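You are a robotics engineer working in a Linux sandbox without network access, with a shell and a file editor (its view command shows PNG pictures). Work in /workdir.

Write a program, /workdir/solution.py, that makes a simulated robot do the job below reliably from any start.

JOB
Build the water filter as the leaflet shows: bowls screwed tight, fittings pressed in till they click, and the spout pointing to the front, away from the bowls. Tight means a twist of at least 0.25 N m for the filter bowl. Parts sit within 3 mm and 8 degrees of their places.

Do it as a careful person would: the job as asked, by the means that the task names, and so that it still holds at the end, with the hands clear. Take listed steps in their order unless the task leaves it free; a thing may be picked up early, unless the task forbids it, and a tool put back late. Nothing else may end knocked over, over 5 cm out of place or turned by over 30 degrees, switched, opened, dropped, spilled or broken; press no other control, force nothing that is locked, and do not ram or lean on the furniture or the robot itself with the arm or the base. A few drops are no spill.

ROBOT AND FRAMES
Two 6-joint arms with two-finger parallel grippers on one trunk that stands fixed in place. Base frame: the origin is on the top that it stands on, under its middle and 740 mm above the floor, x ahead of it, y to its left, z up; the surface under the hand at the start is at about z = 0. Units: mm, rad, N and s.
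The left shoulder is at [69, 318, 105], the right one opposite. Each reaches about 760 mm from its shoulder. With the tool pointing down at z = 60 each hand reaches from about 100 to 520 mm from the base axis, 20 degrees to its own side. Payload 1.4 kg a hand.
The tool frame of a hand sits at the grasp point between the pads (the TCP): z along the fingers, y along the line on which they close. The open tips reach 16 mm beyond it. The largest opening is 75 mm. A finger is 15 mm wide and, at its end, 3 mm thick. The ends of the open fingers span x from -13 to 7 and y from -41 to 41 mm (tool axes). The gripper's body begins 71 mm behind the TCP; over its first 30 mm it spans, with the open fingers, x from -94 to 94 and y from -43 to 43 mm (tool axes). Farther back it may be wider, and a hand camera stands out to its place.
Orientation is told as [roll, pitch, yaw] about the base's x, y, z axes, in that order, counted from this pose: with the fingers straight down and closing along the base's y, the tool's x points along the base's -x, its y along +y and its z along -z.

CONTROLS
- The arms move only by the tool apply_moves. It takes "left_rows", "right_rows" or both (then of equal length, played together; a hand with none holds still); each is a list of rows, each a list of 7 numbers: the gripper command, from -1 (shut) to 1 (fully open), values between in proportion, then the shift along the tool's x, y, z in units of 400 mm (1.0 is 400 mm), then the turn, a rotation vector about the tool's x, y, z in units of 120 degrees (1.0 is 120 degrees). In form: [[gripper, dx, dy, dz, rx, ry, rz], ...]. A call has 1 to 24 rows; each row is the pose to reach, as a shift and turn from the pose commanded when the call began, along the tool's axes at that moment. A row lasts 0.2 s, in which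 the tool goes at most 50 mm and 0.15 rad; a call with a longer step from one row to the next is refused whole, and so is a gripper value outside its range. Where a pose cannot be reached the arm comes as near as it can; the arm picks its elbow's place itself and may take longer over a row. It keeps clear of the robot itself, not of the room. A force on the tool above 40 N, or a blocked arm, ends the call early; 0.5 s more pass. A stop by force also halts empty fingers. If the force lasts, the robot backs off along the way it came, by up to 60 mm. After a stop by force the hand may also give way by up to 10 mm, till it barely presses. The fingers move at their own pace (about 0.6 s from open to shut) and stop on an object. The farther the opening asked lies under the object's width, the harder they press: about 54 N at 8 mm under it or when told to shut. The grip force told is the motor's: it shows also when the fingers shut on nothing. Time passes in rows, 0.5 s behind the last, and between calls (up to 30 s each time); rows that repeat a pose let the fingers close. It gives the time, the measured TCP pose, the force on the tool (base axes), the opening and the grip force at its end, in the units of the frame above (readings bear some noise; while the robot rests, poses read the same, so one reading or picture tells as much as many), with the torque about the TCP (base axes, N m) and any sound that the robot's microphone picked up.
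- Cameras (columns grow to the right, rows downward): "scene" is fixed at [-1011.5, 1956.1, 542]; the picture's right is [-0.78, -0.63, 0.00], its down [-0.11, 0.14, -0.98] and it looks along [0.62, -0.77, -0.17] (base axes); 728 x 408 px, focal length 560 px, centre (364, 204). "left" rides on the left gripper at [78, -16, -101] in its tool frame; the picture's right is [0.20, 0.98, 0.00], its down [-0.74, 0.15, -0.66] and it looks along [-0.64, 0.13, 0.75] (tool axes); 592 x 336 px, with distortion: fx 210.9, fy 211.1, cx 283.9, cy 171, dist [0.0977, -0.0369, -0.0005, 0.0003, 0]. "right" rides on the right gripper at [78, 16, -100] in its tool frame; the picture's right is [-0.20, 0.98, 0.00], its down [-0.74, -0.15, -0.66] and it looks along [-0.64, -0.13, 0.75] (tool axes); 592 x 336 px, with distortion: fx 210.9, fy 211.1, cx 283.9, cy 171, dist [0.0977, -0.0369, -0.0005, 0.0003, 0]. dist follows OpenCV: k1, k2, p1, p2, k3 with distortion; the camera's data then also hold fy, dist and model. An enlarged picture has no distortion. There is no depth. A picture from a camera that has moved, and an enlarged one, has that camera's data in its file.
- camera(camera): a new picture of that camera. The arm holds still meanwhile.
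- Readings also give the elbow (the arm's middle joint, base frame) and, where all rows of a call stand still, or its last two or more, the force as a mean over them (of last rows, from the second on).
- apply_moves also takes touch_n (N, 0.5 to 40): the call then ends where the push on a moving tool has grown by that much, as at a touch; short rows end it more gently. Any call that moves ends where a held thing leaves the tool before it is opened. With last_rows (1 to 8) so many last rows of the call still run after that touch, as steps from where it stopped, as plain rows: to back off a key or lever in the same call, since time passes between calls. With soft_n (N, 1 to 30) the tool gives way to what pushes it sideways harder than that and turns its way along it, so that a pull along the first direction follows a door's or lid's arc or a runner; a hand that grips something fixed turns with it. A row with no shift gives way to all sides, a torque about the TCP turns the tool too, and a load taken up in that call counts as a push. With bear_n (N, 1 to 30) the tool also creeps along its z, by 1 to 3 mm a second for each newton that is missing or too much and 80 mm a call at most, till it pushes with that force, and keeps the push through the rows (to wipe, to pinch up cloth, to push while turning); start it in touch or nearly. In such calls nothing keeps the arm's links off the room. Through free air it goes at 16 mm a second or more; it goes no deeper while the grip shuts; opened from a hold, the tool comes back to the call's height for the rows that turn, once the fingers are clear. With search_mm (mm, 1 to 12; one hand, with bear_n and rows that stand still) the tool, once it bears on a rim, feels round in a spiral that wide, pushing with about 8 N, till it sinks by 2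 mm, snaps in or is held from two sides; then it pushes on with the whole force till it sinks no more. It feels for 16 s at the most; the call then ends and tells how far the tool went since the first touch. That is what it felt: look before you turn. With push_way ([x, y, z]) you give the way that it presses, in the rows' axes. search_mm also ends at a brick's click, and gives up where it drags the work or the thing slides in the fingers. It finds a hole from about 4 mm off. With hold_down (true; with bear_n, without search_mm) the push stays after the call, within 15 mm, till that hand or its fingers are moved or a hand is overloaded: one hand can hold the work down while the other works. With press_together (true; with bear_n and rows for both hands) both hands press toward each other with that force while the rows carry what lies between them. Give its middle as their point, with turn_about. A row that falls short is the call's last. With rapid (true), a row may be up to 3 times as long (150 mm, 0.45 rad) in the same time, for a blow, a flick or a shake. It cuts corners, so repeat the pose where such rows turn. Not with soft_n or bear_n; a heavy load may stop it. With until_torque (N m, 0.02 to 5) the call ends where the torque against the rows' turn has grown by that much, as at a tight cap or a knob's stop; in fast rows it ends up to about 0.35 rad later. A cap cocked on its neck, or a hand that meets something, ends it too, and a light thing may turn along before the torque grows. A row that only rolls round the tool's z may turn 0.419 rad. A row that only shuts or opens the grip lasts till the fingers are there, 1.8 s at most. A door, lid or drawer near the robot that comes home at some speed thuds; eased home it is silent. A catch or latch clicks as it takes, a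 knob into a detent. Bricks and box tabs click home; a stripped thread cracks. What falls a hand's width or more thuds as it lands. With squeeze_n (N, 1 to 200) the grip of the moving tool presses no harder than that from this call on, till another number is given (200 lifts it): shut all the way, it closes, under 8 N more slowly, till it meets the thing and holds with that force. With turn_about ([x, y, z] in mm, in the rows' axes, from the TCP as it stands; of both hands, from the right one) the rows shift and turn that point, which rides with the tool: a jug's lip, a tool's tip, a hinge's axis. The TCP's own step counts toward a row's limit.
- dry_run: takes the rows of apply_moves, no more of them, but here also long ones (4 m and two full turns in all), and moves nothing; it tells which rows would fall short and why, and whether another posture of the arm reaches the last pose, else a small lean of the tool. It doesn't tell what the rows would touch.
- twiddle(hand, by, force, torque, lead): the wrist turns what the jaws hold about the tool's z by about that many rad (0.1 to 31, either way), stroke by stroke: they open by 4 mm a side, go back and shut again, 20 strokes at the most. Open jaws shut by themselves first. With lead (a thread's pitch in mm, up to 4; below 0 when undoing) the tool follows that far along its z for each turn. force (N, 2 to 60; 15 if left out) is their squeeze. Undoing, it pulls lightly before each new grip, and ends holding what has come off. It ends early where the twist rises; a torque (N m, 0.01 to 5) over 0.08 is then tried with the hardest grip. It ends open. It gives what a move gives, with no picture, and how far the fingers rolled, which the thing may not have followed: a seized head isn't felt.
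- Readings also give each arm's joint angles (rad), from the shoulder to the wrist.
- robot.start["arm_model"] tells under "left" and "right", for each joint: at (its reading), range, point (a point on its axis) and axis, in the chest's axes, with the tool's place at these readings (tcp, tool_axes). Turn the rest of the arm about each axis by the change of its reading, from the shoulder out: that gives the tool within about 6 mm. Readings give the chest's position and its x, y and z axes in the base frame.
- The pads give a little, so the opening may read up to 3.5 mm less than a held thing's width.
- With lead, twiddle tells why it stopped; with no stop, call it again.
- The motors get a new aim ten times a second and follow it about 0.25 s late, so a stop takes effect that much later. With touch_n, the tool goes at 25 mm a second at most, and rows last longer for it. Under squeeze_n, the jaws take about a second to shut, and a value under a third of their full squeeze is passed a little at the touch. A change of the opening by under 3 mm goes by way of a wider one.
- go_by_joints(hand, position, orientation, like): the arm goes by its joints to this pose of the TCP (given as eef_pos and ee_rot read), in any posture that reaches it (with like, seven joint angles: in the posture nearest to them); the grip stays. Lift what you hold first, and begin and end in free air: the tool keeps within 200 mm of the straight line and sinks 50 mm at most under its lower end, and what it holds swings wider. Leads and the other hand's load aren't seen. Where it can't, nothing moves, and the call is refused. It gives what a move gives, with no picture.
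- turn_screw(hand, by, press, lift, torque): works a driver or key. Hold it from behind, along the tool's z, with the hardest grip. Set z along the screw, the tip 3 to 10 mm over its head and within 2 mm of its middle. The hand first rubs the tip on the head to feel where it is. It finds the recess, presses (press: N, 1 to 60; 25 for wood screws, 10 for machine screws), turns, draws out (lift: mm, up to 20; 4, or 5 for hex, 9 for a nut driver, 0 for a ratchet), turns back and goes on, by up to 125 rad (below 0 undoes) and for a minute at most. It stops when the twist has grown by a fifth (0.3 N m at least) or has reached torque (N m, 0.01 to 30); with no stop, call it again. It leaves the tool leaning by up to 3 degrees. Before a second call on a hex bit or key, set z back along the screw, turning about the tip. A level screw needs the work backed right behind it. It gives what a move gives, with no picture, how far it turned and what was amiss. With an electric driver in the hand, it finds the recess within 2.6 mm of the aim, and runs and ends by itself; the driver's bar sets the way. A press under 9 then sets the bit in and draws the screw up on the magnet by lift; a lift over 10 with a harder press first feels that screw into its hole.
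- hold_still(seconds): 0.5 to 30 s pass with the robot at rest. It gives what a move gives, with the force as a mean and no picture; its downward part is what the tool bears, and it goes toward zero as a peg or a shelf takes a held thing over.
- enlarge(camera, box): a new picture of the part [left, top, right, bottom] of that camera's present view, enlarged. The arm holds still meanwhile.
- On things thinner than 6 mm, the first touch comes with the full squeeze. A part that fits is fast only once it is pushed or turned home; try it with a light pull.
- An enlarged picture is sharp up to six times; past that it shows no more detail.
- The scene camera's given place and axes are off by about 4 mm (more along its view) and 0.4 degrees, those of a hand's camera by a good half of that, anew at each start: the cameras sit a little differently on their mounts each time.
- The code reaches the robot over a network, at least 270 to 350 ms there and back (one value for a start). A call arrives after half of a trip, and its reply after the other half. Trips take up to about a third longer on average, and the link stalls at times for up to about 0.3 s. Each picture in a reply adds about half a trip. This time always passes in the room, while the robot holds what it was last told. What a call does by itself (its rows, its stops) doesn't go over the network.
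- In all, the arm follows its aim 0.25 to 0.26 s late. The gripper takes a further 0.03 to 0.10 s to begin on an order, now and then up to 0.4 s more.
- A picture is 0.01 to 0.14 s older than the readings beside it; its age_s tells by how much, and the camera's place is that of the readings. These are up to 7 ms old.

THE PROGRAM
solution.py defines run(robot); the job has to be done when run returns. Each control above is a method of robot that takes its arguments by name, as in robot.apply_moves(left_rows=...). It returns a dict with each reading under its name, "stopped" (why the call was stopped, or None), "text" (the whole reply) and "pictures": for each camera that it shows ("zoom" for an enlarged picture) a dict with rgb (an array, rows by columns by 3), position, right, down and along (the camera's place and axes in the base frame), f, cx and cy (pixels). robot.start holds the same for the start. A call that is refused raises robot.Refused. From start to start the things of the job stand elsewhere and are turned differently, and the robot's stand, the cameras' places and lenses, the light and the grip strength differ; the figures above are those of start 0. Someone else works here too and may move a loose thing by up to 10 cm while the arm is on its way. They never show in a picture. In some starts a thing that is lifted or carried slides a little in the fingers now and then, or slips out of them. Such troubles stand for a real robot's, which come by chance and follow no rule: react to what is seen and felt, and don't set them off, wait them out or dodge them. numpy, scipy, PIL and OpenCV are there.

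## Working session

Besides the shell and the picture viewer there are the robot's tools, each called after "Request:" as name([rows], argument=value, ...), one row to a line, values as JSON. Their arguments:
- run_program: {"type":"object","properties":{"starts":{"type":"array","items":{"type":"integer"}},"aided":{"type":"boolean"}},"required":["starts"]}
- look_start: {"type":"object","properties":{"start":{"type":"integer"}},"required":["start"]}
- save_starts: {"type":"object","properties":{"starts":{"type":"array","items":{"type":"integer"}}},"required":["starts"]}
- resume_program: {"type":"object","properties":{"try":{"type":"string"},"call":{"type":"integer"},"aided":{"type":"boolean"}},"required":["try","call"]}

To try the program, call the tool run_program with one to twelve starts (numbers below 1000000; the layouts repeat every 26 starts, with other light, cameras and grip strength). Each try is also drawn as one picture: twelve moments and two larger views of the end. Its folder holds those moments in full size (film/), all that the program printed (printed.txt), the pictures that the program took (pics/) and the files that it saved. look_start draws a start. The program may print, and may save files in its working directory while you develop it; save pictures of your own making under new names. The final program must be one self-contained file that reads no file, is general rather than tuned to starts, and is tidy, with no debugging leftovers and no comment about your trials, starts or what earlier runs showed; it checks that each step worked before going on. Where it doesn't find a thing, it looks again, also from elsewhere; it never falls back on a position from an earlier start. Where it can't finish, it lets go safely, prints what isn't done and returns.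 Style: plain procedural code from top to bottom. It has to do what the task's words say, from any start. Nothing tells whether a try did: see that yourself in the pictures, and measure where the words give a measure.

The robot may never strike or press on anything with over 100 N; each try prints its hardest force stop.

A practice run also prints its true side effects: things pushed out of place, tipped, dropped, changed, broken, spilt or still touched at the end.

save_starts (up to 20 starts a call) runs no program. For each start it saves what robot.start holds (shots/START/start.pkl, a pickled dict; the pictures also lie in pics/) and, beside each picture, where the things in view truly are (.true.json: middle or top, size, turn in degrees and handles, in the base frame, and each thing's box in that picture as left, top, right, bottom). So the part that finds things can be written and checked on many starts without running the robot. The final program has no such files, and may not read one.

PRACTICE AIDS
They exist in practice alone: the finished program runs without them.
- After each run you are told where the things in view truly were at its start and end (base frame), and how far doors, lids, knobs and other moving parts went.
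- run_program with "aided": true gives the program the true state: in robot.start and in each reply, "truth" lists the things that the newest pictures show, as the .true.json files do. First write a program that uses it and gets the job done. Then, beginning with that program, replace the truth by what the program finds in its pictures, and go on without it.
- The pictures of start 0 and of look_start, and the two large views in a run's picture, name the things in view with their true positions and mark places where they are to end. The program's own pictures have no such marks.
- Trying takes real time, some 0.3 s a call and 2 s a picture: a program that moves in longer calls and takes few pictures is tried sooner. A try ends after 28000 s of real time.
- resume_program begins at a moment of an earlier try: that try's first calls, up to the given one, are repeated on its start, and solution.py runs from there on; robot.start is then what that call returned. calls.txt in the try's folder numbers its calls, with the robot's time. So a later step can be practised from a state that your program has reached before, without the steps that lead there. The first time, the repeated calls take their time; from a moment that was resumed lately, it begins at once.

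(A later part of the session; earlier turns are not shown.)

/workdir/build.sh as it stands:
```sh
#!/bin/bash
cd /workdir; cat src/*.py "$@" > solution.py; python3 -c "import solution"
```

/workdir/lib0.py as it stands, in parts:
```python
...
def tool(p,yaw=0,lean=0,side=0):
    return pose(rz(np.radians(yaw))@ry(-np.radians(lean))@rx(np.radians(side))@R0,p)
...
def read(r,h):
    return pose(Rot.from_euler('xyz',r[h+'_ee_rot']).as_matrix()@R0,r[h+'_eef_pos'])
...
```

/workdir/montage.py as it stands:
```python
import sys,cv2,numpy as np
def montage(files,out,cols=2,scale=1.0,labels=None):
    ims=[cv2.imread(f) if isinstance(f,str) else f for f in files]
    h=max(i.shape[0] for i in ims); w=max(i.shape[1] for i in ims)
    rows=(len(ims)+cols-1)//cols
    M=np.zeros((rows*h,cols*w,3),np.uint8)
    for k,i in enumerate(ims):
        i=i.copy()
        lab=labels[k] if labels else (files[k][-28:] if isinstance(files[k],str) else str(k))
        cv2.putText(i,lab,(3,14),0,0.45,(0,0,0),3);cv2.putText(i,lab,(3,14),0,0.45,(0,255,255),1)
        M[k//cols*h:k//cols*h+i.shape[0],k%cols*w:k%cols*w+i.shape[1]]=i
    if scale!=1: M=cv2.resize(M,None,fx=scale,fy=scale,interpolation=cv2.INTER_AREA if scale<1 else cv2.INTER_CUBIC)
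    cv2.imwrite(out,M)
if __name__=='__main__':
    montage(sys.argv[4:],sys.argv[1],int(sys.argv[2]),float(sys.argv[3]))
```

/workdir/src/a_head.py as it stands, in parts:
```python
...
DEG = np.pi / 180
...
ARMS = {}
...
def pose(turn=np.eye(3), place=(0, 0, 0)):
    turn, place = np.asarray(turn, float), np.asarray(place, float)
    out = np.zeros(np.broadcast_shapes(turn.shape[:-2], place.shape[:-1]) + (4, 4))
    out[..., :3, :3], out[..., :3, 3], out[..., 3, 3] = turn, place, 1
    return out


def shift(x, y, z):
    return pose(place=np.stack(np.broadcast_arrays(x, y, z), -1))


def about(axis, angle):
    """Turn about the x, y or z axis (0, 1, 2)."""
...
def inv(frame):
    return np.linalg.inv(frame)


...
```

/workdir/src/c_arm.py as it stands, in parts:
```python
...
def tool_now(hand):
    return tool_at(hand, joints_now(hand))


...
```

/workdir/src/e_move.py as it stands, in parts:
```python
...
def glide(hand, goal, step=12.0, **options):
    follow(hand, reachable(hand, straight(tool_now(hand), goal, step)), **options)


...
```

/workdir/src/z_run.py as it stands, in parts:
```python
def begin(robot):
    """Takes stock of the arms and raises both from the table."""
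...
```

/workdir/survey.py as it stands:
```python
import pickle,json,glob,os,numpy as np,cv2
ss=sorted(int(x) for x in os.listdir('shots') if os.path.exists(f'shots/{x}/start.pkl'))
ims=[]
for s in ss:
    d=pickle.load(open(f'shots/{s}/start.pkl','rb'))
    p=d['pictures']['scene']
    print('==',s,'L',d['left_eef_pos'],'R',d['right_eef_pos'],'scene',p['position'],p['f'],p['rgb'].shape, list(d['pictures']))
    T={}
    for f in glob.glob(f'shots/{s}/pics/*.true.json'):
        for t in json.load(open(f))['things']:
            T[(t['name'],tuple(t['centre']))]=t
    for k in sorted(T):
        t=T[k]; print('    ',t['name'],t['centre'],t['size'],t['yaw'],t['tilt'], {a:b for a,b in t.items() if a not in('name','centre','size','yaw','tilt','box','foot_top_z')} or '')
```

```bash
cd /workdir && cat src/e_move.py src/f_see.py
```

```text
# ---------------------------------------------------------------- moving

def take_readings(reply):
    for hand, arm in ARMS.items():
        turn = Rotation.from_euler("xyz", reply[f"{hand}_ee_rot"]).as_matrix()
        read = solve_joints(hand, pose(turn @ DOWN[:3, :3], reply[f"{hand}_eef_pos"]))
        if np.isnan(read).any():
            angles, side = np.delete(reply[f"{hand}_joint angles"], 2), SIDE[hand]
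            read = (angles - [0, 0, 0, 0, np.pi / 2, 0]) * [-side, 1, 1, 1, side, side]
        arm["play"][0] = np.clip(arm["play"][0] - (read - arm.get("read", read))[0], -BASE_PLAY, BASE_PLAY)
        arm.update(read=read, width=reply[f"{hand}_width"], force=np.array(reply[f"{hand}_force"]),
                   moment=np.array(reply[f"{hand}_moment"]))
    WORLD["heard"] += " ".join(line for line in reply["text"].splitlines() if "sound" in line.lower())


def steps_needed(poses, step, turn):
    change = inv(poses[:-1]) @ poses[1:]
    turns = np.arccos(np.clip((np.trace(change[:, :3, :3], axis1=1, axis2=2) - 1) / 2, -1, 1))
    return np.maximum(np.linalg.norm(change[:, :3, 3], axis=1) / step, turns / turn)


def send(hand, orders, rest=2, **options):
    """Plays a list of motor aims, then stands still for some rows. Raises Trouble if the call is stopped."""
    arm = ARMS[hand]
    aims = [arm["order"]]
    for order in np.clip(orders, LOW - [0, 0, 0.1, 0, 0, 0], HIGH):
        between = np.linspace(aims[-1], order, 9)
        count = int(8 * steps_needed(links(hand, between)[-1], 46, 0.14).max()) + 1
        aims += list(np.linspace(aims[-1], order, count + 1)[1:])
    aims = aims[1:] + [aims[-1]] * rest
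    for first in range(0, len(aims), 24):
        batch = np.array(aims[first:first + 24])
        changes = inv(links(hand, arm["order"])[-1]) @ links(hand, batch)[-1]
        rows = [[arm["grip"], *(to_six(change) / np.repeat([400, 120 * DEG], 3)).tolist()] for change in changes]
        reply = WORLD["robot"].apply_moves(**{f"{hand}_rows": rows}, **options)
        take_readings(reply)
        arm["order"] = batch[-1]
        if reply["stopped"]:
            arm["order"], arm["lost"] = arm["read"].copy(), True
            raise Trouble(f"the {hand} arm was stopped: {reply['stopped']}")


def renew_order(hand):
    """Rows count from the last order, which a stop leaves unknown: gives one in absolute terms."""
    arm = ARMS[hand]
    tool = links(hand, arm["order"])[-1]
    turn = Rotation.from_matrix((tool @ DOWN)[:3, :3]).as_euler("xyz")
    arm["lost"] = False
    try:
        take_readings(WORLD["robot"].go_by_joints(hand=hand, position=tool[:3, 3].tolist(), orientation=turn.tolist()))
    except WORLD["robot"].Refused:
        arm["lost"] = True


def follow(hand, path, push=None, rest=2, learn=True, **options):
    """Moves through true joint angles. Each motor is led by the lag that its friction causes, and by the
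    deflection that a wanted push (joint torques) needs."""
    arm = ARMS[hand]
    last, orders = joints_now(hand), []
    for q in path:
        going = np.abs(q - last) > 0.04 * DEG
        arm["way"] = np.where(going, (q > last).astype(int), arm["way"])
        lead = arm["lag"][arm["way"], range(6)]
        arm["lead"] = np.where(going, lead, 0.7 * lead + 0.3 * arm["lag"].mean(0))
        play = np.r_[BASE_PLAY * (2 * arm["way"][0] - 1) if going[0] else -arm["play"][0], np.zeros(5)]
        orders.append(read_joints(hand, q) + play + arm["lead"] + (0 if push is None else push / STIFFNESS))
        last = np.where(going, q, last)
    send(hand, orders, rest, **options)
    if learn:
        seen = arm["order"] - arm["read"]
        sign = 2 * arm["way"] - 1
        seen = sign * np.clip(sign * seen, -0.5 * FRICTION, 3 * FRICTION)
        arm["lag"][arm["way"], range(6)] = np.where(going, seen, arm["lag"][arm["way"], range(6)])


def miss(hand, goal, tip):
    """How far a point of the tool's frame is from where the goal pose would put it, and the turn between."""
    now = tool_now(hand)
    return place(goal, tip) - place(now, tip), np.linalg.norm(to_six(inv(now) @ goal)[3:])


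def settle(hand, goal, tip=(0, 0, 8), within=0.7, tries=6):
    """Works the tool onto a pose in free air."""
    for _ in range(tries):
        off, turn = miss(hand, goal, tip)
        if np.linalg.norm(off) < within and turn < within * DEG:
            return
        follow(hand, [reachable(hand, goal)], rest=3)


def reachable(hand, tools):
    q = joints_for(hand, tools)
    if np.min(joint_room(hand, q)) < -0.02:
        raise Trouble(f"a pose is out of the {hand} arm's reach")
    return q


def straight(start, end, step=12.0):
    six = to_six(inv(start) @ end)
    count = int(max(np.linalg.norm(six[:3]) / step, np.linalg.norm(six[3:]) / (step / 200))) + 1
    return np.array([start @ from_six(six * k / count) for k in range(1, count + 1)])


def glide(hand, goal, step=12.0, **options):
    follow(hand, reachable(hand, straight(tool_now(hand), goal, step)), **options)


def set_opening(hand, opening, **options):
    arm = ARMS[hand]
    arm["grip"] = float(np.clip(2 * opening / FULL_OPENING - 1, -1, 1))
    send(hand, [arm["order"]], rest=3, **options)


def load_balls(hand):
    held = ARMS[hand]["held"]
    return None if held is None else part_balls(held["kind"], held["in_hand"])


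def travel(hand, goal, opening=None):
    """Goes to true joint angles by a way that keeps clear of everything known."""
    arm = ARMS[hand]
    start, load = joints_now(hand), load_balls(hand)
    wide = max(arm["width"], opening or 0)
    obstacles = thing_obstacles() + robot_obstacles(hand)
    ends = np.array([start, goal])
    at_ends = clearance(hand, ends, wide, obstacles, load)
    end_points = tool_at(hand, ends)[:, :3, 3]
    lifts = shift(0, 0, np.array([20, 45, 80, 130]))[:, None] @ tool_at(hand, ends)
    raised = ends[RANDOM.integers(2, size=90)] + RANDOM.normal(size=(90, 6)) * [0.15, 0.3, 0.25, 0.3, 0.2, 0.3]
    raised += RANDOM.random((90, 1)) * [0, -0.6, -0.1, -0.3, 0, 0]
    upright = np.array([(q[0], -0.2, 1.3, 1.0, 0, q[5]) for q in ends])
    nodes = np.vstack([ends, joints_for(hand, lifts).reshape(-1, 6), upright, raised])
    nodes = nodes[np.r_[True, True, joint_room(hand, nodes[2:]) > 0.02]]

    def is_clear(q, margin):
        away = np.linalg.norm(tool_at(hand, q)[:, None, :3, 3] - end_points, axis=-1)
        needed = np.minimum(margin, (np.minimum(at_ends, margin) - 3 + 0.12 * away).min(1))
        return clearance(hand, q, wide, obstacles, load) >= needed

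    for margin in (28, 15, 7):
        free = nodes[np.r_[True, True, is_clear(nodes[2:], margin)]]
        cost = np.linalg.norm((free[:, None] - free) * [450, 400, 350, 240, 170, 100], axis=-1) + 25
        checked = set()
        for _ in range(150):
            length, before = dijkstra(cost, indices=1, return_predecessors=True)
            if not np.isfinite(length[0]):
                break
            route = [0]
            while route[-1] != 1:
                route.append(before[route[-1]])
            legs = list(zip(route, route[1:]))
            for a, b in (leg for leg in legs if leg not in checked):
                if not is_clear(np.linspace(free[a], free[b], int(cost[a, b] / 12) + 2), margin).all():
                    cost[a, b] = cost[b, a] = np.inf
                    break
                checked.add((a, b))
            else:
                if opening is not None:
                    arm["grip"] = 2 * opening / FULL_OPENING - 1
                for a, b in legs:
                    fine = np.linspace(free[a], free[b], 21)
                    count = int(20 * steps_needed(links(hand, fine)[-1], 40, 0.13).max()) + 1
                    eased = np.r_[np.arange(1, count) / count, 1 - 0.4 / count, 1]
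                    follow(hand, free[a] + eased[:, None] * (free[b] - free[a]), rest=3 if b == 1 else 0, learn=b == 1)
                if arm["lost"]:
                    renew_order(hand)
                return
    raise Trouble(f"no clear way for the {hand} arm")


def park(hand):
    """Raises an arm out of the other's way."""
    goal = np.array([0.9 * SIDE[hand], -0.2, 1.3, 1.0, 0, 0])
    if np.abs(joints_now(hand) - goal).max() > 0.15:
        travel(hand, goal)


# ---------------------------------------------------------------- pictures

def camera_pose(picture):
    u, _, v = np.linalg.svd(np.stack([picture["right"], picture["down"], picture["along"]], 1))
    return pose(u @ v, picture["position"])


def lens(picture, squared):
    k = picture.get("dist", (0, 0))
    squared = np.minimum(squared, 3.2)
    return 1 + k[0] * squared + k[1] * squared ** 2


def to_pixels(view, points):
    """Points in the camera's frame to columns and rows."""
    flat = points[..., :2] / np.maximum(points[..., 2:], 1e-3)
    flat = flat * lens(view, (flat ** 2).sum(-1, keepdims=True))
    return flat * [view["f"], view.get("fy", view["f"])] + [view["cx"] - 0.5, view["cy"] - 0.5]


def to_rays(view, pixels):
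    bent = (pixels - [view["cx"] - 0.5, view["cy"] - 0.5]) / [view["f"], view.get("fy", view["f"])]
    flat = bent
    for _ in range(10):
        flat = bent / lens(view, (flat ** 2).sum(-1, keepdims=True))
    return unit(np.concatenate([flat, np.ones_like(flat[..., :1])], -1))


def pick(image, pixels, outside=0):
    """The image's values at any array of pixel places."""
    flat = np.clip(pixels.reshape(-1, 2), -9, 9999).astype(np.float32)
    padded = np.pad(flat, ((0, -len(flat) % 512), (0, 0))).reshape(-1, 512, 2)
    values = cv2.remap(image, padded, None, cv2.INTER_LINEAR, borderValue=(outside,) * 4)
    return values.reshape(-1, *image.shape[2:])[:len(flat)].reshape(pixels.shape[:-1] + image.shape[2:])


def view_camera(view):
    """The true pose of the camera that took a picture, by the present calibration."""
    hand = view["hand"]
    return tool_at(hand, true_joints(ARMS[hand]["error"], view["read"])) @ camera_mount(hand)


def open_pixels(view, hand, opening, shape):
    """1 where the hand's own fingers and palm don't hide the room."""
    mask = np.ones(shape, np.float32)
    outline = np.array([(7, 3, 16), (-3, 3, 16), (7, 8, -10), (-27, 8, -10), (7, 23, -60), (-52, 16, -38)])
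    finger = np.vstack([outline, outline * [1, 0, 1]]) + [0, opening / 2, 0]
    palm = np.array(list(itertools.product((-95, 7), (-62, 62), (-58, -72))))
    for points in (finger, finger * [1, -1, 1], palm):
        pixels = to_pixels(view, place(inv(camera_mount(hand)), points))
        cv2.fillConvexPoly(mask, cv2.convexHull(np.clip(pixels, -9999, 9999).astype(np.int32)), 0)
    return cv2.erode(mask, np.ones((2 * int(view["f"] / 130) + 1,) * 2))


def take_view(hand, points=None):
    """A picture from a hand's camera; with points (base frame), one enlarged around them."""
    arm, robot = ARMS[hand], WORLD["robot"]
    if points is None:
        picture = robot.camera(camera=hand)["pictures"][hand]
    else:
        pixels = to_pixels(arm["lens"], place(inv(tool_now(hand) @ camera_mount(hand)), points))
        size = np.array(arm["lens"]["rgb"].shape[1::-1])
        low, high = np.clip(pixels.min(0) - 14, 0, size), np.clip(pixels.max(0) + 14, 0, size)
        half = size * np.clip(((high - low) / size).max(), 0.25, 1) / 2
        middle = np.clip((low + high) / 2, half, size - half)
        box = [int(round(value)) for value in np.r_[middle - half, middle + half]]
        picture = robot.enlarge(camera=hand, box=box)["pictures"]["zoom"]
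    read = solve_joints(hand, camera_pose(picture) @ inv(arm["mount"]))
    view = dict(picture, hand=hand, opening=arm["width"],
                read=(arm["read"] if np.isnan(read).any() else read) + arm["play"])
    return prepare(view)


def prepare(view):
    light = np.log(cv2.GaussianBlur(view["rgb"].astype(np.float32), (0, 0), 0.7) + 25)
    grey = light.mean(2, keepdims=True)
    view["tone"] = 0.6 * grey + 1.2 * (light - grey)
    view["open"] = open_pixels(view, view["hand"], view["opening"], grey.shape[:2])
    return view


# ---------------------------------------------------------------- fitting outlines

def is_inside(body, points):
    r, z, outer, inner = np.hypot(points[..., 0], points[..., 1]), points[..., 2], body["outer"], body["inner"]
    inside = (z > outer[0, 1] + 0.2) & (z < outer[-1, 1] - 0.2) & (r < np.interp(z, outer[:, 1], outer[:, 0]) - 0.2)
    return inside & (r > np.interp(z, inner[:, 1], inner[:, 0]) + 0.2) if len(inner) else inside


def lathe_edges(body, eye, step):
    """Points and directions of a lathe's circles, and of its sides as seen from the eye."""
    points, directions = [np.zeros((0, 3))], [np.zeros((0, 3))]
    for r, z in body["circles"]:
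        a = np.linspace(0, 2 * np.pi, int(np.clip(2 * np.pi * r / step, 8, 100)), endpoint=False)
        points.append(np.stack([r * np.cos(a), r * np.sin(a), 0 * a + z], 1))
        directions.append(np.stack([-np.sin(a), np.cos(a), 0 * a], 1))
    for (r0, z0), (r1, z1) in zip(body["outer"], body["outer"][1:]):
        cosine = (r0 + (r1 - r0) / (z1 - z0) * (eye[2] - z0)) / np.hypot(eye[0], eye[1])
        if z1 - z0 >= 4 and abs(cosine) < 1:
            count = int(np.clip((z1 - z0) / step, 2, 60))
            for a in np.arctan2(eye[1], eye[0]) + np.array([1, -1]) * np.arccos(cosine):
                start, end = (np.array([r * np.cos(a), r * np.sin(a), z]) for r, z in ((r0, z0), (r1, z1)))
                points.append(start + (np.arange(count)[:, None] + 0.5) / count * (end - start))
                directions.append(np.tile(unit(end - start), (count, 1)))
    return np.vstack(points), np.vstack(directions)


def outline(shape, eye, focal):
    """The edges of a shape that it doesn't hide itself, about four pixels apart, in the shape's frame."""
    points, directions = [], []
    for body, at in shape:
        local = place(inv(at), eye)
        p, d = lathe_edges(body, local, max(1.0, 4 * np.linalg.norm(local) / focal))
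        points.append(place(at, p))
        directions.append(d @ at[:3, :3].T)
    points, directions = np.vstack(points), np.vstack(directions)
    rays = points[:, None] + unit(eye - points)[:, None] * np.r_[0.7, 1.5:15:1.5, 15:120:5][:, None]
    shown = np.ones(len(points), bool)
    for body, at in shape:
        shown &= ~is_inside(body, place(inv(at), rays)).any(1)
    return points[shown], directions[shown]


def in_sight(points, eye, obstacles):
    rays = points[:, None] + (eye - points)[:, None] * np.linspace(0.02, 0.9, 28)[:, None]
    shown = np.ones(len(points), bool)
    for obstacle in obstacles:
        shown &= distances(rays, obstacle).min(1) > 0
    return shown


def find_edges(view, pixels, normals, spread):
    """Along each normal, the offset of the best edge near the pixel, and how distinct it is (0 to 1)."""
    reach = int(2.5 * spread) + 3
    steps = np.arange(-reach, reach + 0.1, 0.5)
    lines = pixels[:, None] + normals[:, None] * steps[:, None]
    along = (normals[:, ::-1] * [1, -1])[:, None]
    tones = pick(view["tone"], np.clip(np.array([lines - along, lines, lines + along]), 0,
                                       np.array(view["tone"].shape[1::-1]) - 1)).mean(0)
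    slope = np.linalg.norm(tones[:, 2:] - tones[:, :-2], axis=2)
    inner, steps = slope[:, 1:-1], steps[2:-2]
    distinct = np.where((inner >= slope[:, :-2]) & (inner > slope[:, 2:]), inner ** 2 / (inner ** 2 + 0.04 ** 2), 0)
    best = (distinct * np.sqrt(inner) * np.exp(-0.5 * (steps / spread) ** 2)).argmax(1)
    a, b, c = (slope[np.arange(len(best)), best + k] for k in range(3))
    between = np.clip(0.25 * (a - c) / np.minimum(a - 2 * b + c, -1e-6), -0.25, 0.25)
    return steps[best] + between, distinct[np.arange(len(best)), best]


def fit(views, shape, guess, doubt, search=3.0, hiders=()):
    """Moves a shape from its guessed pose till its edges lie on the pictures' edges. The doubt is the guess's
    spread along and about its own axes, search the distance in mm over which an edge is sought.
    Gives the pose, the share of edges found, their number, and the weight of the measurement."""
    cameras = [view_camera(view) for view in views]
    six, prior, samples = np.zeros(6), np.diag(1 / np.square(doubt)), []
    for turn, share in enumerate((1, 0.8, 0.6, 0.45, 0.3, 0.15, 0, 0)):
        frame = guess @ from_six(six)
        if turn % 4 == 0:
            samples = []
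            for view, camera in zip(views, cameras):
                points, directions = outline(shape, place(inv(frame), camera[:3, 3]), view["f"])
                seen = pick(view["open"], to_pixels(view, place(inv(camera) @ frame, points))) > 0.99
                seen[seen] = in_sight(place(frame, points[seen]), camera[:3, 3], hiders)
                if seen.sum() >= 6:
                    samples.append((view, inv(camera), points[seen], directions[seen]))
            if not samples:
                return {"pose": guess, "score": 0.0, "count": 0, "weight": np.zeros((6, 6))}
        rows = []
        for view, to_camera, points, directions in samples:
            local = place(to_camera @ frame, points)
            pixels = to_pixels(view, local)
            normals = unit(to_pixels(view, place(to_camera @ frame, points + 0.1 * directions)) - pixels + 1e-9)
            normals = normals[:, ::-1] * [1, -1]
            scale = view["f"] / np.linalg.norm(local, axis=1).mean()
            least = max(1.0, 0.35 * scale)
            spread = least + share * max(search * scale - least, 0)
            offsets, distinct = find_edges(view, pixels, normals, spread)
            pulls = np.stack([((to_pixels(view, place(to_camera @ frame, points + 0.01 * e)) - pixels) * normals).sum(1)
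                              for e in np.eye(3)], 1) / 0.01
            rows.append(np.c_[np.c_[pulls, np.cross(points, pulls), offsets] / spread, distinct])
        slopes, offsets, distinct = (np.vstack(rows)[:, k] for k in (slice(6), 6, 7))
        change = np.zeros(6)
        for _ in range(4):
            weights = distinct / (1 + 4 * (offsets - slopes @ change) ** 2)
            weight = slopes.T @ (slopes * weights[:, None])
            change = np.linalg.solve(weight + prior, slopes.T @ (weights * offsets) - prior @ six)
        six = to_six(from_six(six) @ from_six(change))
    found = distinct * (np.abs(offsets - slopes @ change) < 0.8)
    return {"pose": guess @ from_six(six), "score": found.mean(), "count": len(found), "weight": weight}
```

```bash
cd /workdir && cat src/g_survey.py src/z_run.py dev/survey.py
```

```text
# ---------------------------------------------------------------- colours

def colour_maps(view):
    """For each colour, how well each pixel has it (0 to 1)."""
    if "colours" not in view:
        rgb = cv2.GaussianBlur(view["rgb"].astype(np.float32), (0, 0), 0.6) + 2
        pale = (view["open"] > 0) & (rgb.min(2) > 0.72 * rgb.max(2)) & (rgb[..., 1] < 1.1 * rgb[..., ::2].max(2))
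        grey = np.median(rgb[pale], 0) if pale.sum() > 500 else np.full(3, 140, np.float32)
        hue, strength, value = cv2.split(cv2.cvtColor(rgb / grey, cv2.COLOR_RGB2HSV))

        def tint(middle, width, least):
            return (np.clip((width - np.abs((hue - middle + 180) % 360 - 180)) / 4 + 0.5, 0, 1)
                    * np.clip((strength - least) / 0.1 + 0.5, 0, 1) * (value > 0.15))
        view["colours"] = {"red": tint(0, 13, 0.5), "orange": tint(25, 12, 0.62), "blue": tint(217, 17, 0.45)}
    return view["colours"]


# ---------------------------------------------------------------- calibration on the base

def colour_spots(view, colour, height):
    """Where the small blobs of a colour would be if they were at this height."""
    mask = (colour_maps(view)[colour] * view["open"] > 0.5).astype(np.uint8)
    _, _, stats, middles = cv2.connectedComponentsWithStats(mask)
    camera = view_camera(view)
    rays = to_rays(view, middles[1:]) @ camera[:3, :3].T
    far = (height - camera[2, 3]) / np.minimum(rays[:, 2], -1e-3)
    size = np.sqrt(stats[1:, 4]) * far / view["f"]
    return (camera[:3, 3] + far[:, None] * rays)[(size > 11) & (size < 45) & (far < 700)]


def sight_base(view, hiders=()):
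    """Finds the base in one picture from its orange, blue and red ports, wherever it stands."""
    spots = [colour_spots(view, colour, PORT_TOP - 5) for colour in ("orange", "blue", "red")]
    guesses = []
    for orange, blue, red in itertools.product(*spots):
        wrong = np.linalg.norm(orange + red - 2 * blue) + 0.5 * abs(np.linalg.norm(red - orange) - 180)
        if wrong < 45:
            guesses.append((wrong, orange, blue, red))
    best, eye = None, view_camera(view)[:3, 3]
    for _, *found in sorted(guesses, key=lambda guess: guess[0])[:3]:
        orange, _, red = found = eye + (np.array(found) - eye) * 180 / np.linalg.norm(found[2] - found[0])
        guess = (pose(place=found.mean(0)) @ about(2, np.arctan2(*(red - orange)[1::-1]))
                 @ shift(-PORTS[1][0], -PORTS[1][1], 5 - PORT_TOP))
        for tilt in (0, -0.07, 0.07):
            line = shift(0, PORTS[1][1], PORT_TOP - 5)
            result = fit([view], BASE, guess @ line @ about(0, tilt) @ inv(line), (15, 15, 15, 0.1, 0.1, 0.1), 6, hiders)
            result = fit([view], BASE, result["pose"], (15, 15, 15, 0.1, 0.1, 0.1), 2, hiders)
            if result["count"] > 80 and result["score"] > (best["score"] if best else 0.55):
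                best = result
            if best and best["score"] > 0.7:
                return best
    return best


def calibrate():
    """Finds the arms' errors and the base's place that best explain all sightings of the base."""
    count = len(ERROR_SPREAD)
    base = WORLD["base"]
    x = np.r_[ARMS["left"]["error"], ARMS["right"]["error"], base[:2, 3], np.arctan2(base[1, 0], base[0, 0])]
    prior = np.diag(1 / np.r_[ERROR_SPREAD, ERROR_SPREAD, 1e3, 1e3, 10] ** 2)
    target = np.r_[ARMS["left"]["expected"], ARMS["right"]["expected"], x[-3:]]

    def adopt(x):
        ARMS["left"]["error"], ARMS["right"]["error"] = x[:count], x[count:-3]
        WORLD["base"] = shift(x[-3], x[-2], 0) @ about(2, x[-1])

    def mismatch(x, view, seen):
        adopt(x)
        return to_six(inv(seen) @ inv(view_camera(view)) @ WORLD["base"])

    for turn in range(5):
        matrix, vector = prior.copy(), prior @ (target - x)
        for hand, weight in (("left", ARMS["left"]["sure"]), ("right", ARMS["right"]["sure"])):
            own = slice(0, count) if hand == "left" else slice(count, -3)
            matrix[own, own] += np.diag(weight)
            vector[own] += weight * (target - x)[own]
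        for view, seen, weight in WORLD["sightings"]:
            residual = mismatch(x, view, seen)
            first = 0 if view["hand"] == "left" else count
            slopes = np.zeros((6, len(x)))
            for k in [*range(first, first + count), -3, -2, -1]:
                slopes[:, k] = (mismatch(x + 1e-5 * np.eye(len(x))[k], view, seen) - residual) / 1e-5
            weight = inv(inv(weight + 1e-6 * np.eye(6)) + np.diag(np.r_[[0.7] * 3, [0.12 * DEG] * 3] ** 2))
            weight = weight / (1 + (turn > 1) * residual @ weight @ residual / 20)
            matrix += slopes.T @ weight @ slopes
            vector -= slopes.T @ weight @ residual
        x = x + np.linalg.solve(matrix, vector)
    adopt(x)


def add_sighting(view):
    result = sight_base(view)
    if result is None and sum(v["hand"] == view["hand"] for v, _, _ in WORLD["sightings"]) >= 3:
        result = fit([view], BASE, WORLD["base"], (5, 5, 5, 0.015, 0.015, 0.015), 5)
        result = result if result["score"] > 0.6 and result["count"] > 60 else None
    if result is None:
        return False
    if WORLD["base"] is None:
        WORLD["base"] = result["pose"]
    WORLD["sightings"].append((view, inv(view_camera(view)) @ result["pose"], result["weight"]))
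    calibrate()
    return True


# ---------------------------------------------------------------- looking round

TABLE = np.array(list(itertools.product(np.arange(30, 600, 40), np.arange(-250, 640, 40), [20.0])))


def look_outs(hand):
    """Postures, high above everything, from which the hand's camera looks down."""
    q = RANDOM.uniform([-1.7, -0.7, 0.6, 0.3, -0.9, -1.95], [1.7, 0.9, 2.0, 1.42, 0.9, 1.95], (30000, 6))
    tools = tool_at(hand, q)
    tips = place(tools, [(0, 40, 16), (0, -40, 16), (-94, 60, -52), (-94, -60, -52), (90, 0, -95)])
    lowest = tips[..., 2].min(1)
    keep = ((lowest > 180) & (lowest < 290) & (tips[..., 0].max(1) < 530) & (tips[..., 0].min(1) > 40)
            & (tips[..., 1].max(1) < 680) & (tips[..., 1].min(1) > -380) & ((tools @ [-0.35, 0, 0.93, 0])[:, 2] < -0.6))
    q = q[keep][:1200]
    return q[clearance(hand, q, FULL_OPENING, robot_obstacles(hand) + thing_obstacles(), load_balls(hand)) > 30]


def sight_quality(hand, q, points):
    """For each posture and point, how well the camera would see it (0 to 1), and the direction of sight."""
    arm = ARMS[hand]
    cameras = tool_at(hand, q) @ camera_mount(hand)
    local = place(inv(cameras), points)
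    shown = cv2.erode(open_pixels(arm["lens"], hand, arm["width"], arm["lens"]["rgb"].shape[:2]),
                      np.ones((25, 25)), borderValue=0)
    rays = unit(points - cameras[:, None, :3, 3])
    return (pick(shown, to_pixels(arm["lens"], local)) * np.clip(350 / np.linalg.norm(local, axis=-1), 0, 1) ** 2
            * np.clip(-rays[..., 2] / 0.8, 0, 1) ** 2), rays


def survey_arm(hand, seen):
    """Takes pictures till the arm is calibrated and has covered its side of the table."""
    pool, visited, views = look_outs(hand), [], []
    own = np.clip(1 + SIDE[hand] * (TABLE[:, 1] - 50) / 200, 0.05, 1)
    for turn in range(16):
        quality, _ = sight_quality(hand, pool, TABLE)
        gain = quality @ (own * 0.4 ** seen)
        sightings = sum(view["hand"] == hand for view, _, _ in WORLD["sightings"])
        if sightings >= 6 and gain.max() < 8:
            break
        worth = gain / gain.max()
        if WORLD["base"] is None:
            worth = quality @ (0.4 ** seen * (np.abs(TABLE[:, 0] - 380) < 100) * (np.abs(TABLE[:, 1] - 200) < 260))
        elif sightings < 6:
            marks = place(WORLD["base"], [(*spot, PORT_TOP) for spot in PORTS + HEADS])
            sight = sight_quality(hand, pool, marks)[0]
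            worth = (0.5 + worth) * np.sqrt(sight[:, :3].min(1) * sight.mean(1))
        if visited:
            worth = worth * np.clip(np.linalg.norm(pool[:, None] - visited, axis=-1).min(1), 0, 1.2)
        cost = np.abs(pool - joints_now(hand)).max(1)
        visited.append(pool[(worth / (1 + 0.1 * cost)).argmax()])
        travel(hand, visited[-1])
        views.append(take_view(hand))
        add_sighting(views[-1])
        seen += sight_quality(hand, joints_now(hand)[None], TABLE)[0][0]
    return views


def begin(robot):
    """Takes stock of the arms and raises both from the table."""
    WORLD.update(robot=robot, base=None, fitted=[], loose=[], sightings=[], heard="",
                 fixtures=[block(shift(300, 100, 0), (400, 700, 145)), block(shift(700, 100, 0), (130, 700, 300))])
    for hand in SIDE:
        ARMS[hand] = {"error": np.zeros(len(ERROR_SPREAD)), "expected": np.zeros(len(ERROR_SPREAD)),
                      "sure": np.zeros(len(ERROR_SPREAD)), "play": np.zeros(6), "way": np.zeros(6, int),
                      "lag": np.array([-FRICTION, FRICTION]), "grip": 1.0, "held": None, "lost": True,
                      "lens": robot.start["pictures"][hand]}
    take_readings(robot.start)
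    for hand, arm in ARMS.items():
        arm["order"] = arm["read"].copy()
        arm["mount"] = inv(tool_now(hand)) @ camera_pose(arm["lens"])
    for hand in SIDE:
        tool = tool_now(hand)
        glide(hand, shift(0, 0, 95) @ tool @ about(1, 25 * DEG), 25)
        renew_order(hand)


import pickle,time
np.set_printoptions(precision=2,suppress=True,linewidth=160)
def slim(v): return {k:x for k,x in v.items() if k not in('tone','open','colours')}
def run(robot):
    begin(robot)
    seen=np.zeros(len(TABLE));views=[]
    park('right')
    for hand in SIDE:
        t=time.process_time()
        v=survey_arm(hand,seen);views+=v;park(hand)
        print(hand,len(v),len(WORLD['sightings']),WORLD['base'][:2,3],ARMS[hand]['error'][:6]/DEG,ARMS[hand]['error'][12:15],ARMS[hand]['error'][18:21],'cpu',time.process_time()-t)
    for view,s,w in WORLD['sightings']: print(view['hand'],to_six(inv(s)@inv(view_camera(view))@WORLD['base'])/[1,1,1,DEG,DEG,DEG])
    pickle.dump(dict(views=[slim(v) for v in views],arms=ARMS,base=WORLD['base'],seen=seen),open('survey.pkl','wb'))
    hand='left';G0=shift(350,150,200)@about(1,-30*DEG)@DOWN
    travel(hand,joints_for(hand,G0))
    for d in([0,0,0],[0,0,-20],[2,1,-20],[2,-1,-30],[0,0,-32],[0,0,10]):
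        g=shift(*d)@G0;glide(hand,g);o=[]
        for k in range(4):
            m=miss(hand,g,(0,0,8));o.append('%s %.2f'%(m[0],m[1]/DEG));follow(hand,[joints_for(hand,g)],rest=3)
        print(' | '.join(o))
    print(ARMS[hand]['lag']/DEG)
```

```bash
cd /workdir && python3 - <<'E'
s=open('src/z_run.py').read()
s=s.replace('''        tool = tool_now(hand)
        glide(hand, shift(0, 0, 95) @ tool @ about(1, 25 * DEG), 25)
''','''        tool, heading = tool_now(hand), about(2, ARMS[hand]["read"][0])
        lean = heading @ about(1, -28 * DEG) @ inv(heading)
        glide(hand, pose((lean @ tool)[:3, :3], tool[:3, 3] + [0, 0, 95]), 25)
''')
open('src/z_run.py','w').write(s)
E
./build.sh dev/survey.py && python3 - <<'E'
import pickle,glob,numpy as np,solution as S
for k in [0,1,2,3,6,14,25]:
    st=pickle.load(open(f'shots/{k}/start.pkl','rb'))
    class R:
        start=st
        class Refused(Exception):pass
        def apply_moves(s,**k): return dict(st,stopped=None)
        def go_by_joints(s,**k): return dict(st,stopped=None)
    try:
        S.begin(R()); print(k,'ok',S.ARMS['left']['order'].round(2),S.ARMS['right']['order'].round(2))
    except Exception as e: print(k,repr(e))
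E
```

```text
0 ok [ 1.08 -0.06  1.68  1.03 -0.   -1.08] [ 0.    0.02  1.45  1.19  0.   -0.  ]
1 ok [-0.02 -0.    1.52  1.13 -0.02  0.01] [ 0.    0.02  1.46  1.17  0.   -0.02]
2 ok [-0.01  0.    1.51  1.13 -0.03  0.01] [ 0.    0.02  1.46  1.18  0.   -0.03]
3 ok [-0.02  0.    1.51  1.14 -0.02  0.01] [ 0.2   0.01  1.46  1.18  0.01 -0.21]
6 ok [ 1.08 -0.04  1.61  1.07  0.   -1.08] [0.01 0.02 1.44 1.2  0.01 0.  ]
14 ok [-0.01 -0.    1.53  1.12 -0.02  0.01] [ 0.    0.02  1.46  1.17  0.01 -0.02]
25 ok [ 1.09 -0.05  1.62  1.06 -0.   -1.08] [ 0.01  0.02  1.45  1.18  0.01 -0.02]
```

Request:
run_program(starts=[1,0])

```text
start 1: the program ran to its end; ended at 220 s after 96 calls; force stops 0; side effects: none; picture: runs/010_start1/film.png
truly, at the start (base frame, mm): filter base middle [450.0, 97.0, 36.0], turned -84.0 degrees; seal ring middle [208.0, 310.0, 23.0], turned 96.0 degrees; sediment cartridge middle [425.0, 373.0, 43.0], turned 42.0 degrees; seal ring middle [218.0, 224.0, 23.0], turned 96.0 degrees; carbon cartridge middle [330.0, 285.0, 43.0], turned -50.0 degrees; seal ring middle [227.0, 139.0, 23.0], turned 96.0 degrees; ceramic cartridge middle [558.0, 303.0, 43.0], turned 84.0 degrees; filter bowl middle [306.0, -191.0, 54.0], turned 71.0 degrees; filter bowl middle [406.0, -180.0, 54.0], turned 107.0 degrees; filter bowl middle [490.0, -134.0, 54.0], turned 76.0 degrees; hose nipple middle [184.0, -25.0, 23.0], turned 154.0 degrees; blue knob middle [134.0, -100.0, 17.0], turned 115.0 degrees; red knob middle [309.0, 16.0, 17.0], turned 68.0 degrees; spout middle [238.0, -130.0, 73.0], turned 0.0 degrees; corner post middle [410.0, -260.0, 50.0], turned 90.0 degrees; glass peg middle [454.0, -260.0, 60.0], turned 90.0 degrees
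truly, at the end (base frame, mm): filter base middle [450.0, 97.0, 36.0], turned -84.0 degrees; seal ring middle [208.0, 310.0, 23.0], turned 96.0 degrees; sediment cartridge middle [425.0, 373.0, 43.0], turned 42.0 degrees; seal ring middle [218.0, 224.0, 23.0], turned 96.0 degrees; carbon cartridge middle [330.0, 285.0, 43.0], turned -50.0 degrees; seal ring middle [227.0, 139.0, 23.0], turned 96.0 degrees; ceramic cartridge middle [558.0, 303.0, 43.0], turned 84.0 degrees; filter bowl middle [306.0, -191.0, 54.0], turned 71.0 degrees; filter bowl middle [406.0, -180.0, 54.0], turned 107.0 degrees; filter bowl middle [490.0, -134.0, 54.0], turned 76.0 degrees; hose nipple middle [184.0, -25.0, 23.0], turned 154.0 degrees; blue knob middle [134.0, -100.0, 17.0], turned 115.0 degrees; red knob middle [309.0, 16.0, 17.0], turned 68.0 degrees; spout middle [238.0, -130.0, 73.0], turned 0.0 degrees; ring board middle [218.0, 224.0, 12.0], turned -84.0 degrees; fittings block middle [238.0, -40.0, 10.0], turned -90.0 degrees
left 15 8 [457.28  85.22] [ 0.    1.92 -1.92 -0.18 -1.64  2.7 ] [ 0.  -0.   4.6] [ 0.18 -3.5  -1.26] cpu 2.843211649
right 7 14 [452.92  89.22] [-0.64  0.96  0.21  2.24 -1.07  0.57] [ 3.2  -5.85  9.92] [ 2.26 -0.45 -0.48] cpu 2.85569598
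left [-0.72 -0.5   0.24  0.61  0.25  0.16]
left [0.24 0.67 0.29 0.65 0.23 0.06]
left [ 0.5   0.5  -0.32  0.23 -0.12  0.13]
left [-0.22  0.15  0.45 -0.05  0.23  0.12]
left [ 0.1  -0.05  0.12 -0.46  0.15  0.01]
left [ 0.21 -0.84 -0.95 -0.61  0.06 -0.18]
left [-3.34  0.15  2.48  0.3   0.21 -0.  ]
left [-0.3  -0.63  0.87  0.2  -0.18 -0.11]
right [ 0.04  0.13 -0.32 -0.34  0.11  0.07]
right [ 0.15 -0.52  0.32 -0.56 -0.1  -0.05]
right [ 0.22  0.32 -0.04  0.16 -0.19  0.02]
right [-0.72 -1.53  1.24 -0.48  0.8   0.29]
right [-0.18  0.2  -0.33 -0.09 -0.34 -0.04]
right [ 0.51 -0.98  0.86  0.12 -0.25 -0.38]
[ 0.9  -1.29  1.9 ] 0.65 | [-0.02 -0.58  0.86] 0.29 | [-0.2   0.88  0.22] 0.22 | [0.05 0.69 0.22] 0.18
[-2.78 -0.37 -3.11] 0.60 | [0.09 0.66 1.49] 0.14 | [ 0.78 -0.44  0.8 ] 0.25 | [ 0.37 -0.32  0.39] 0.11
[ 0.22  1.42 -0.17] 0.36 | [-0.54  0.19 -0.37] 0.37 | [ 0.21  0.5  -0.64] 0.28 | [ 1.37 -1.57  0.33] 0.07
[ 1.06 -0.17 -0.73] 0.41 | [-0.08 -0.77  0.18] 0.33 | [-1.26  0.22 -0.57] 0.21 | [ 0.88 -0.1   2.09] 0.26
[-2.49 -0.33  0.14] 0.26 | [ 0.58 -0.02  0.04] 0.28 | [1.14 0.93 0.73] 0.32 | [-0.19  0.27  2.03] 0.48
[ 0.06 -0.25 -1.69] 0.53 | [-0.07  0.17  0.99] 0.39 | [ 0.64 -0.05 -0.01] 0.18 | [ 0.38 -0.26  0.  ] 0.10
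[[-0.49 -0.87 -1.42 -0.68 -0.44 -0.38]
 [ 0.29  0.91  0.57  0.84  0.54  0.6 ]]

start 0: the program ran to its end; ended at 211 s after 91 calls; force stops 0; side effects: none; picture: runs/010_start0/film.png
truly, at the start (base frame, mm): filter base middle [454.0, 325.0, 36.0], turned -87.0 degrees; seal ring middle [246.0, 541.0, 23.0], turned 90.0 degrees; sediment cartridge middle [398.0, 526.0, 43.0], turned -98.0 degrees; seal ring middle [246.0, 455.0, 23.0], turned 90.0 degrees; carbon cartridge middle [458.0, 553.0, 43.0], turned -100.0 degrees; seal ring middle [246.0, 369.0, 23.0], turned 90.0 degrees; ceramic cartridge middle [127.0, 449.0, 43.0], turned 128.0 degrees; filter bowl middle [311.0, 137.0, 54.0], turned 87.0 degrees; filter bowl middle [423.0, 88.0, 54.0], turned 90.0 degrees; filter bowl middle [543.0, 88.0, 54.0], turned 116.0 degrees; hose nipple middle [172.0, 57.0, 23.0], turned -89.0 degrees; blue knob middle [161.0, 324.0, 17.0], turned 36.0 degrees; red knob middle [69.0, 135.0, 17.0], turned 93.0 degrees; drip tray middle [411.0, -310.0, 11.0], turned -90.0 degrees; long rail middle [267.0, -310.0, 7.0], turned -90.0 degrees; ring board middle [246.0, 455.0, 12.0], turned -90.0 degrees
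truly, at the end (base frame, mm): filter base middle [454.0, 325.0, 36.0], turned -87.0 degrees; seal ring middle [246.0, 541.0, 23.0], turned 90.0 degrees; sediment cartridge middle [398.0, 526.0, 43.0], turned -98.0 degrees; seal ring middle [246.0, 455.0, 23.0], turned 90.0 degrees; carbon cartridge middle [458.0, 553.0, 43.0], turned -100.0 degrees; seal ring middle [246.0, 369.0, 23.0], turned 90.0 degrees; ceramic cartridge middle [127.0, 449.0, 43.0], turned 128.0 degrees; filter bowl middle [311.0, 137.0, 54.0], turned 87.0 degrees; filter bowl middle [423.0, 88.0, 54.0], turned 90.0 degrees; filter bowl middle [543.0, 88.0, 54.0], turned 116.0 degrees; hose nipple middle [172.0, 57.0, 23.0], turned -89.0 degrees; blue knob middle [161.0, 324.0, 17.0], turned 36.0 degrees; red knob middle [69.0, 135.0, 17.0], turned 93.0 degrees; spout middle [223.0, 124.0, 73.0], turned -1.0 degrees; corner post middle [366.0, -10.0, 50.0], turned 90.0 degrees; corner post middle [322.0, -10.0, 50.0], turned 90.0 degrees
left 14 7 [440.83 322.25] [-0.    0.7  -0.05  3.87 -0.83 -0.34] [-0.   -0.    8.64] [ 3.57 -3.5  -1.43] cpu 2.7493915369999997
right 7 13 [447.34 340.59] [ 0.59  0.49 -1.12 -2.24  0.66 -4.1 ] [-7.21 -8.22  1.48] [ 2.55 -0.83  1.24] cpu 2.576307884
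left [ 1.59 -1.38  2.98  0.24 -0.78 -0.19]
left [-0.23 -0.1  -0.64  0.24  0.38  0.13]
left [-0.23  0.56  0.31  0.28 -0.22 -0.03]
left [ 0.35  0.02  0.24  0.02 -0.04  0.1 ]
left [-0.03 -0.99 -0.1  -0.33  0.   -0.15]
left [ 0.33 -0.04 -0.18 -0.82 -0.1  -0.03]
left [ 0.12 -0.49  0.32  0.05 -0.04  0.2 ]
right [-1.2   1.34 -1.43  0.7  -0.2   0.02]
right [ 2.42 -2.43  2.74 -0.07 -0.4  -0.44]
right [-0.37  1.07 -0.53  0.48 -0.08  0.03]
right [ 4.62 -2.51  3.75  0.97 -0.55 -0.51]
right [ 1.58 -0.8   1.77  0.06 -0.23 -0.03]
right [ 0.79 -1.15  1.06  1.1  -0.33 -0.5 ]
[-0.7   0.85  1.03] 0.24 | [0.03 0.5  1.86] 0.53 | [ 2.03 -0.95  2.7 ] 0.56 | [1.67 0.26 2.39] 0.46
[ 0.37 -1.38 -0.83] 0.42 | [-0.22  0.54  0.08] 0.39 | [ 0.08  0.82 -0.07] 0.25 | [ 0.27  0.5  -0.23] 0.16
[ 0.86 -0.46 -0.46] 0.24 | [-0.42 -1.19 -0.28] 0.09 | [ 0.16  0.08 -0.01] 0.18 | [ 0.45 -0.11 -0.58] 0.14
[ 1.68  0.14 -0.09] 0.44 | [-0.09  0.62 -1.21] 0.27 | [ 0.29  0.61 -0.04] 0.21 | [-0.61  0.51 -0.15] 0.12
[-1.35  0.59  3.22] 0.31 | [ 0.31 -0.68  0.62] 0.23 | [0.41 0.22 0.73] 0.18 | [-0.47  0.1  -0.93] 0.10
[ 0.46 -0.82  1.19] 0.16 | [ 0.58 -0.52  0.48] 0.18 | [-1.1   0.94 -2.3 ] 0.39 | [ 0.14  0.43 -1.15] 0.19
[[-0.17 -0.82 -1.08 -0.53 -0.61 -0.31]
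 [ 0.4   0.99  0.55  0.91  0.53  0.28]]
```

```bash
cd /workdir && ls runs/010_start0 runs/010_start0/pics | head -70 | tr '\n' ' '; python3 montage.py tmp/m.png 4 0.75 $(ls runs/010_start0/pics/*.png | grep -v 000_ | head -24); head -c 1500 runs/010_start0/calls.txt
```

```text
runs/010_start0: calls.txt film film.png pics printed.txt solution.py survey.pkl  runs/010_start0/pics: 000_left.json 000_left.png 000_right.json 000_right.png 000_scene.json 000_scene.png 010_left.json 010_left.png 013_left.json 013_left.png 015_left.json 015_left.png 021_left.json 021_left.png 024_left.json 024_left.png 026_left.json 026_left.png 031_left.json 031_left.png 035_left.json 035_left.png 038_left.json 038_left.png 041_left.json 041_left.png 044_left.json 044_left.png 047_left.json 047_left.png 051_left.json 051_left.png 053_left.json 053_left.png 060_right.json 060_right.png 065_right.json 065_right.png 068_right.json 068_right.png 073_right.json 073_right.png 075_right.json 075_right.png 078_right.json 078_right.png 080_right.json 080_right.png 1 2.0 s apply_moves
2 3.0 s go_by_joints
3 5.1 s apply_moves
4 6.2 s go_by_joints
5 9.8 s apply_moves
6 11.6 s apply_moves
7 15.9 s apply_moves
8 16.3 s camera
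9 21.4 s apply_moves
10 21.7 s camera
11 25.1 s apply_moves
12 25.6 s camera
13 31.6 s apply_moves
14 35.6 s apply_moves
15 38.7 s apply_moves
16 39.0 s camera
17 45.0 s apply_moves
18 45.4 s camera
19 50.0 s apply_moves
20 50.3 s camera
21 56.4 s apply_moves
22 58.4 s apply_moves
23 58.7 s camera
24 64.7 s apply_moves
25 66.9 s apply_moves
26 67.2 s camera
27 72.9 s apply_moves
28 73.2 s camera
29 78.2 s apply_moves
30 78.5 s camera
31 83.4 s apply_moves
32 83.7 s camera
33 89.4 s apply_moves
34 89.7 s camera
35 95.5 s apply_moves
36 96.7 s apply_moves
37 97.0 s camera
38 100.5 s apply_moves
39 100.8 s camera
40 106.5 s apply_moves
41 112.3 s apply_moves
42 113.7 s apply_moves
43 114.1 s camera
44 120.3 s apply_moves
45 123.7 s apply_moves
46 125.5 s apply_moves
47 125.8 s camera
48 129.5 s apply_moves
49 129.8 s camera
50 136.0 s apply_moves
51 138.1 s apply_moves
52 140.0 s apply_moves
53 140.3 s camera
54 143.9 s apply_moves
55 144.2 s camera
56 147.7 s apply_moves
57 148.1 s camera
58 151.9 s apply_moves
59 152.2 s camera
60 157.7 s apply_moves
61 162.3 s apply_moves
62 163.8 s apply_moves
63 165.4 s apply_moves
64 167.1 s apply_moves
65 168.7 s apply_moves
66 170.3 s apply_moves
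67 172.0 s apply_moves
68 173.6 s apply_moves
69 175.2 s apply_moves
70 176.9 s apply_moves
71 178.6 s apply_moves
72 180.1 s apply_move
```

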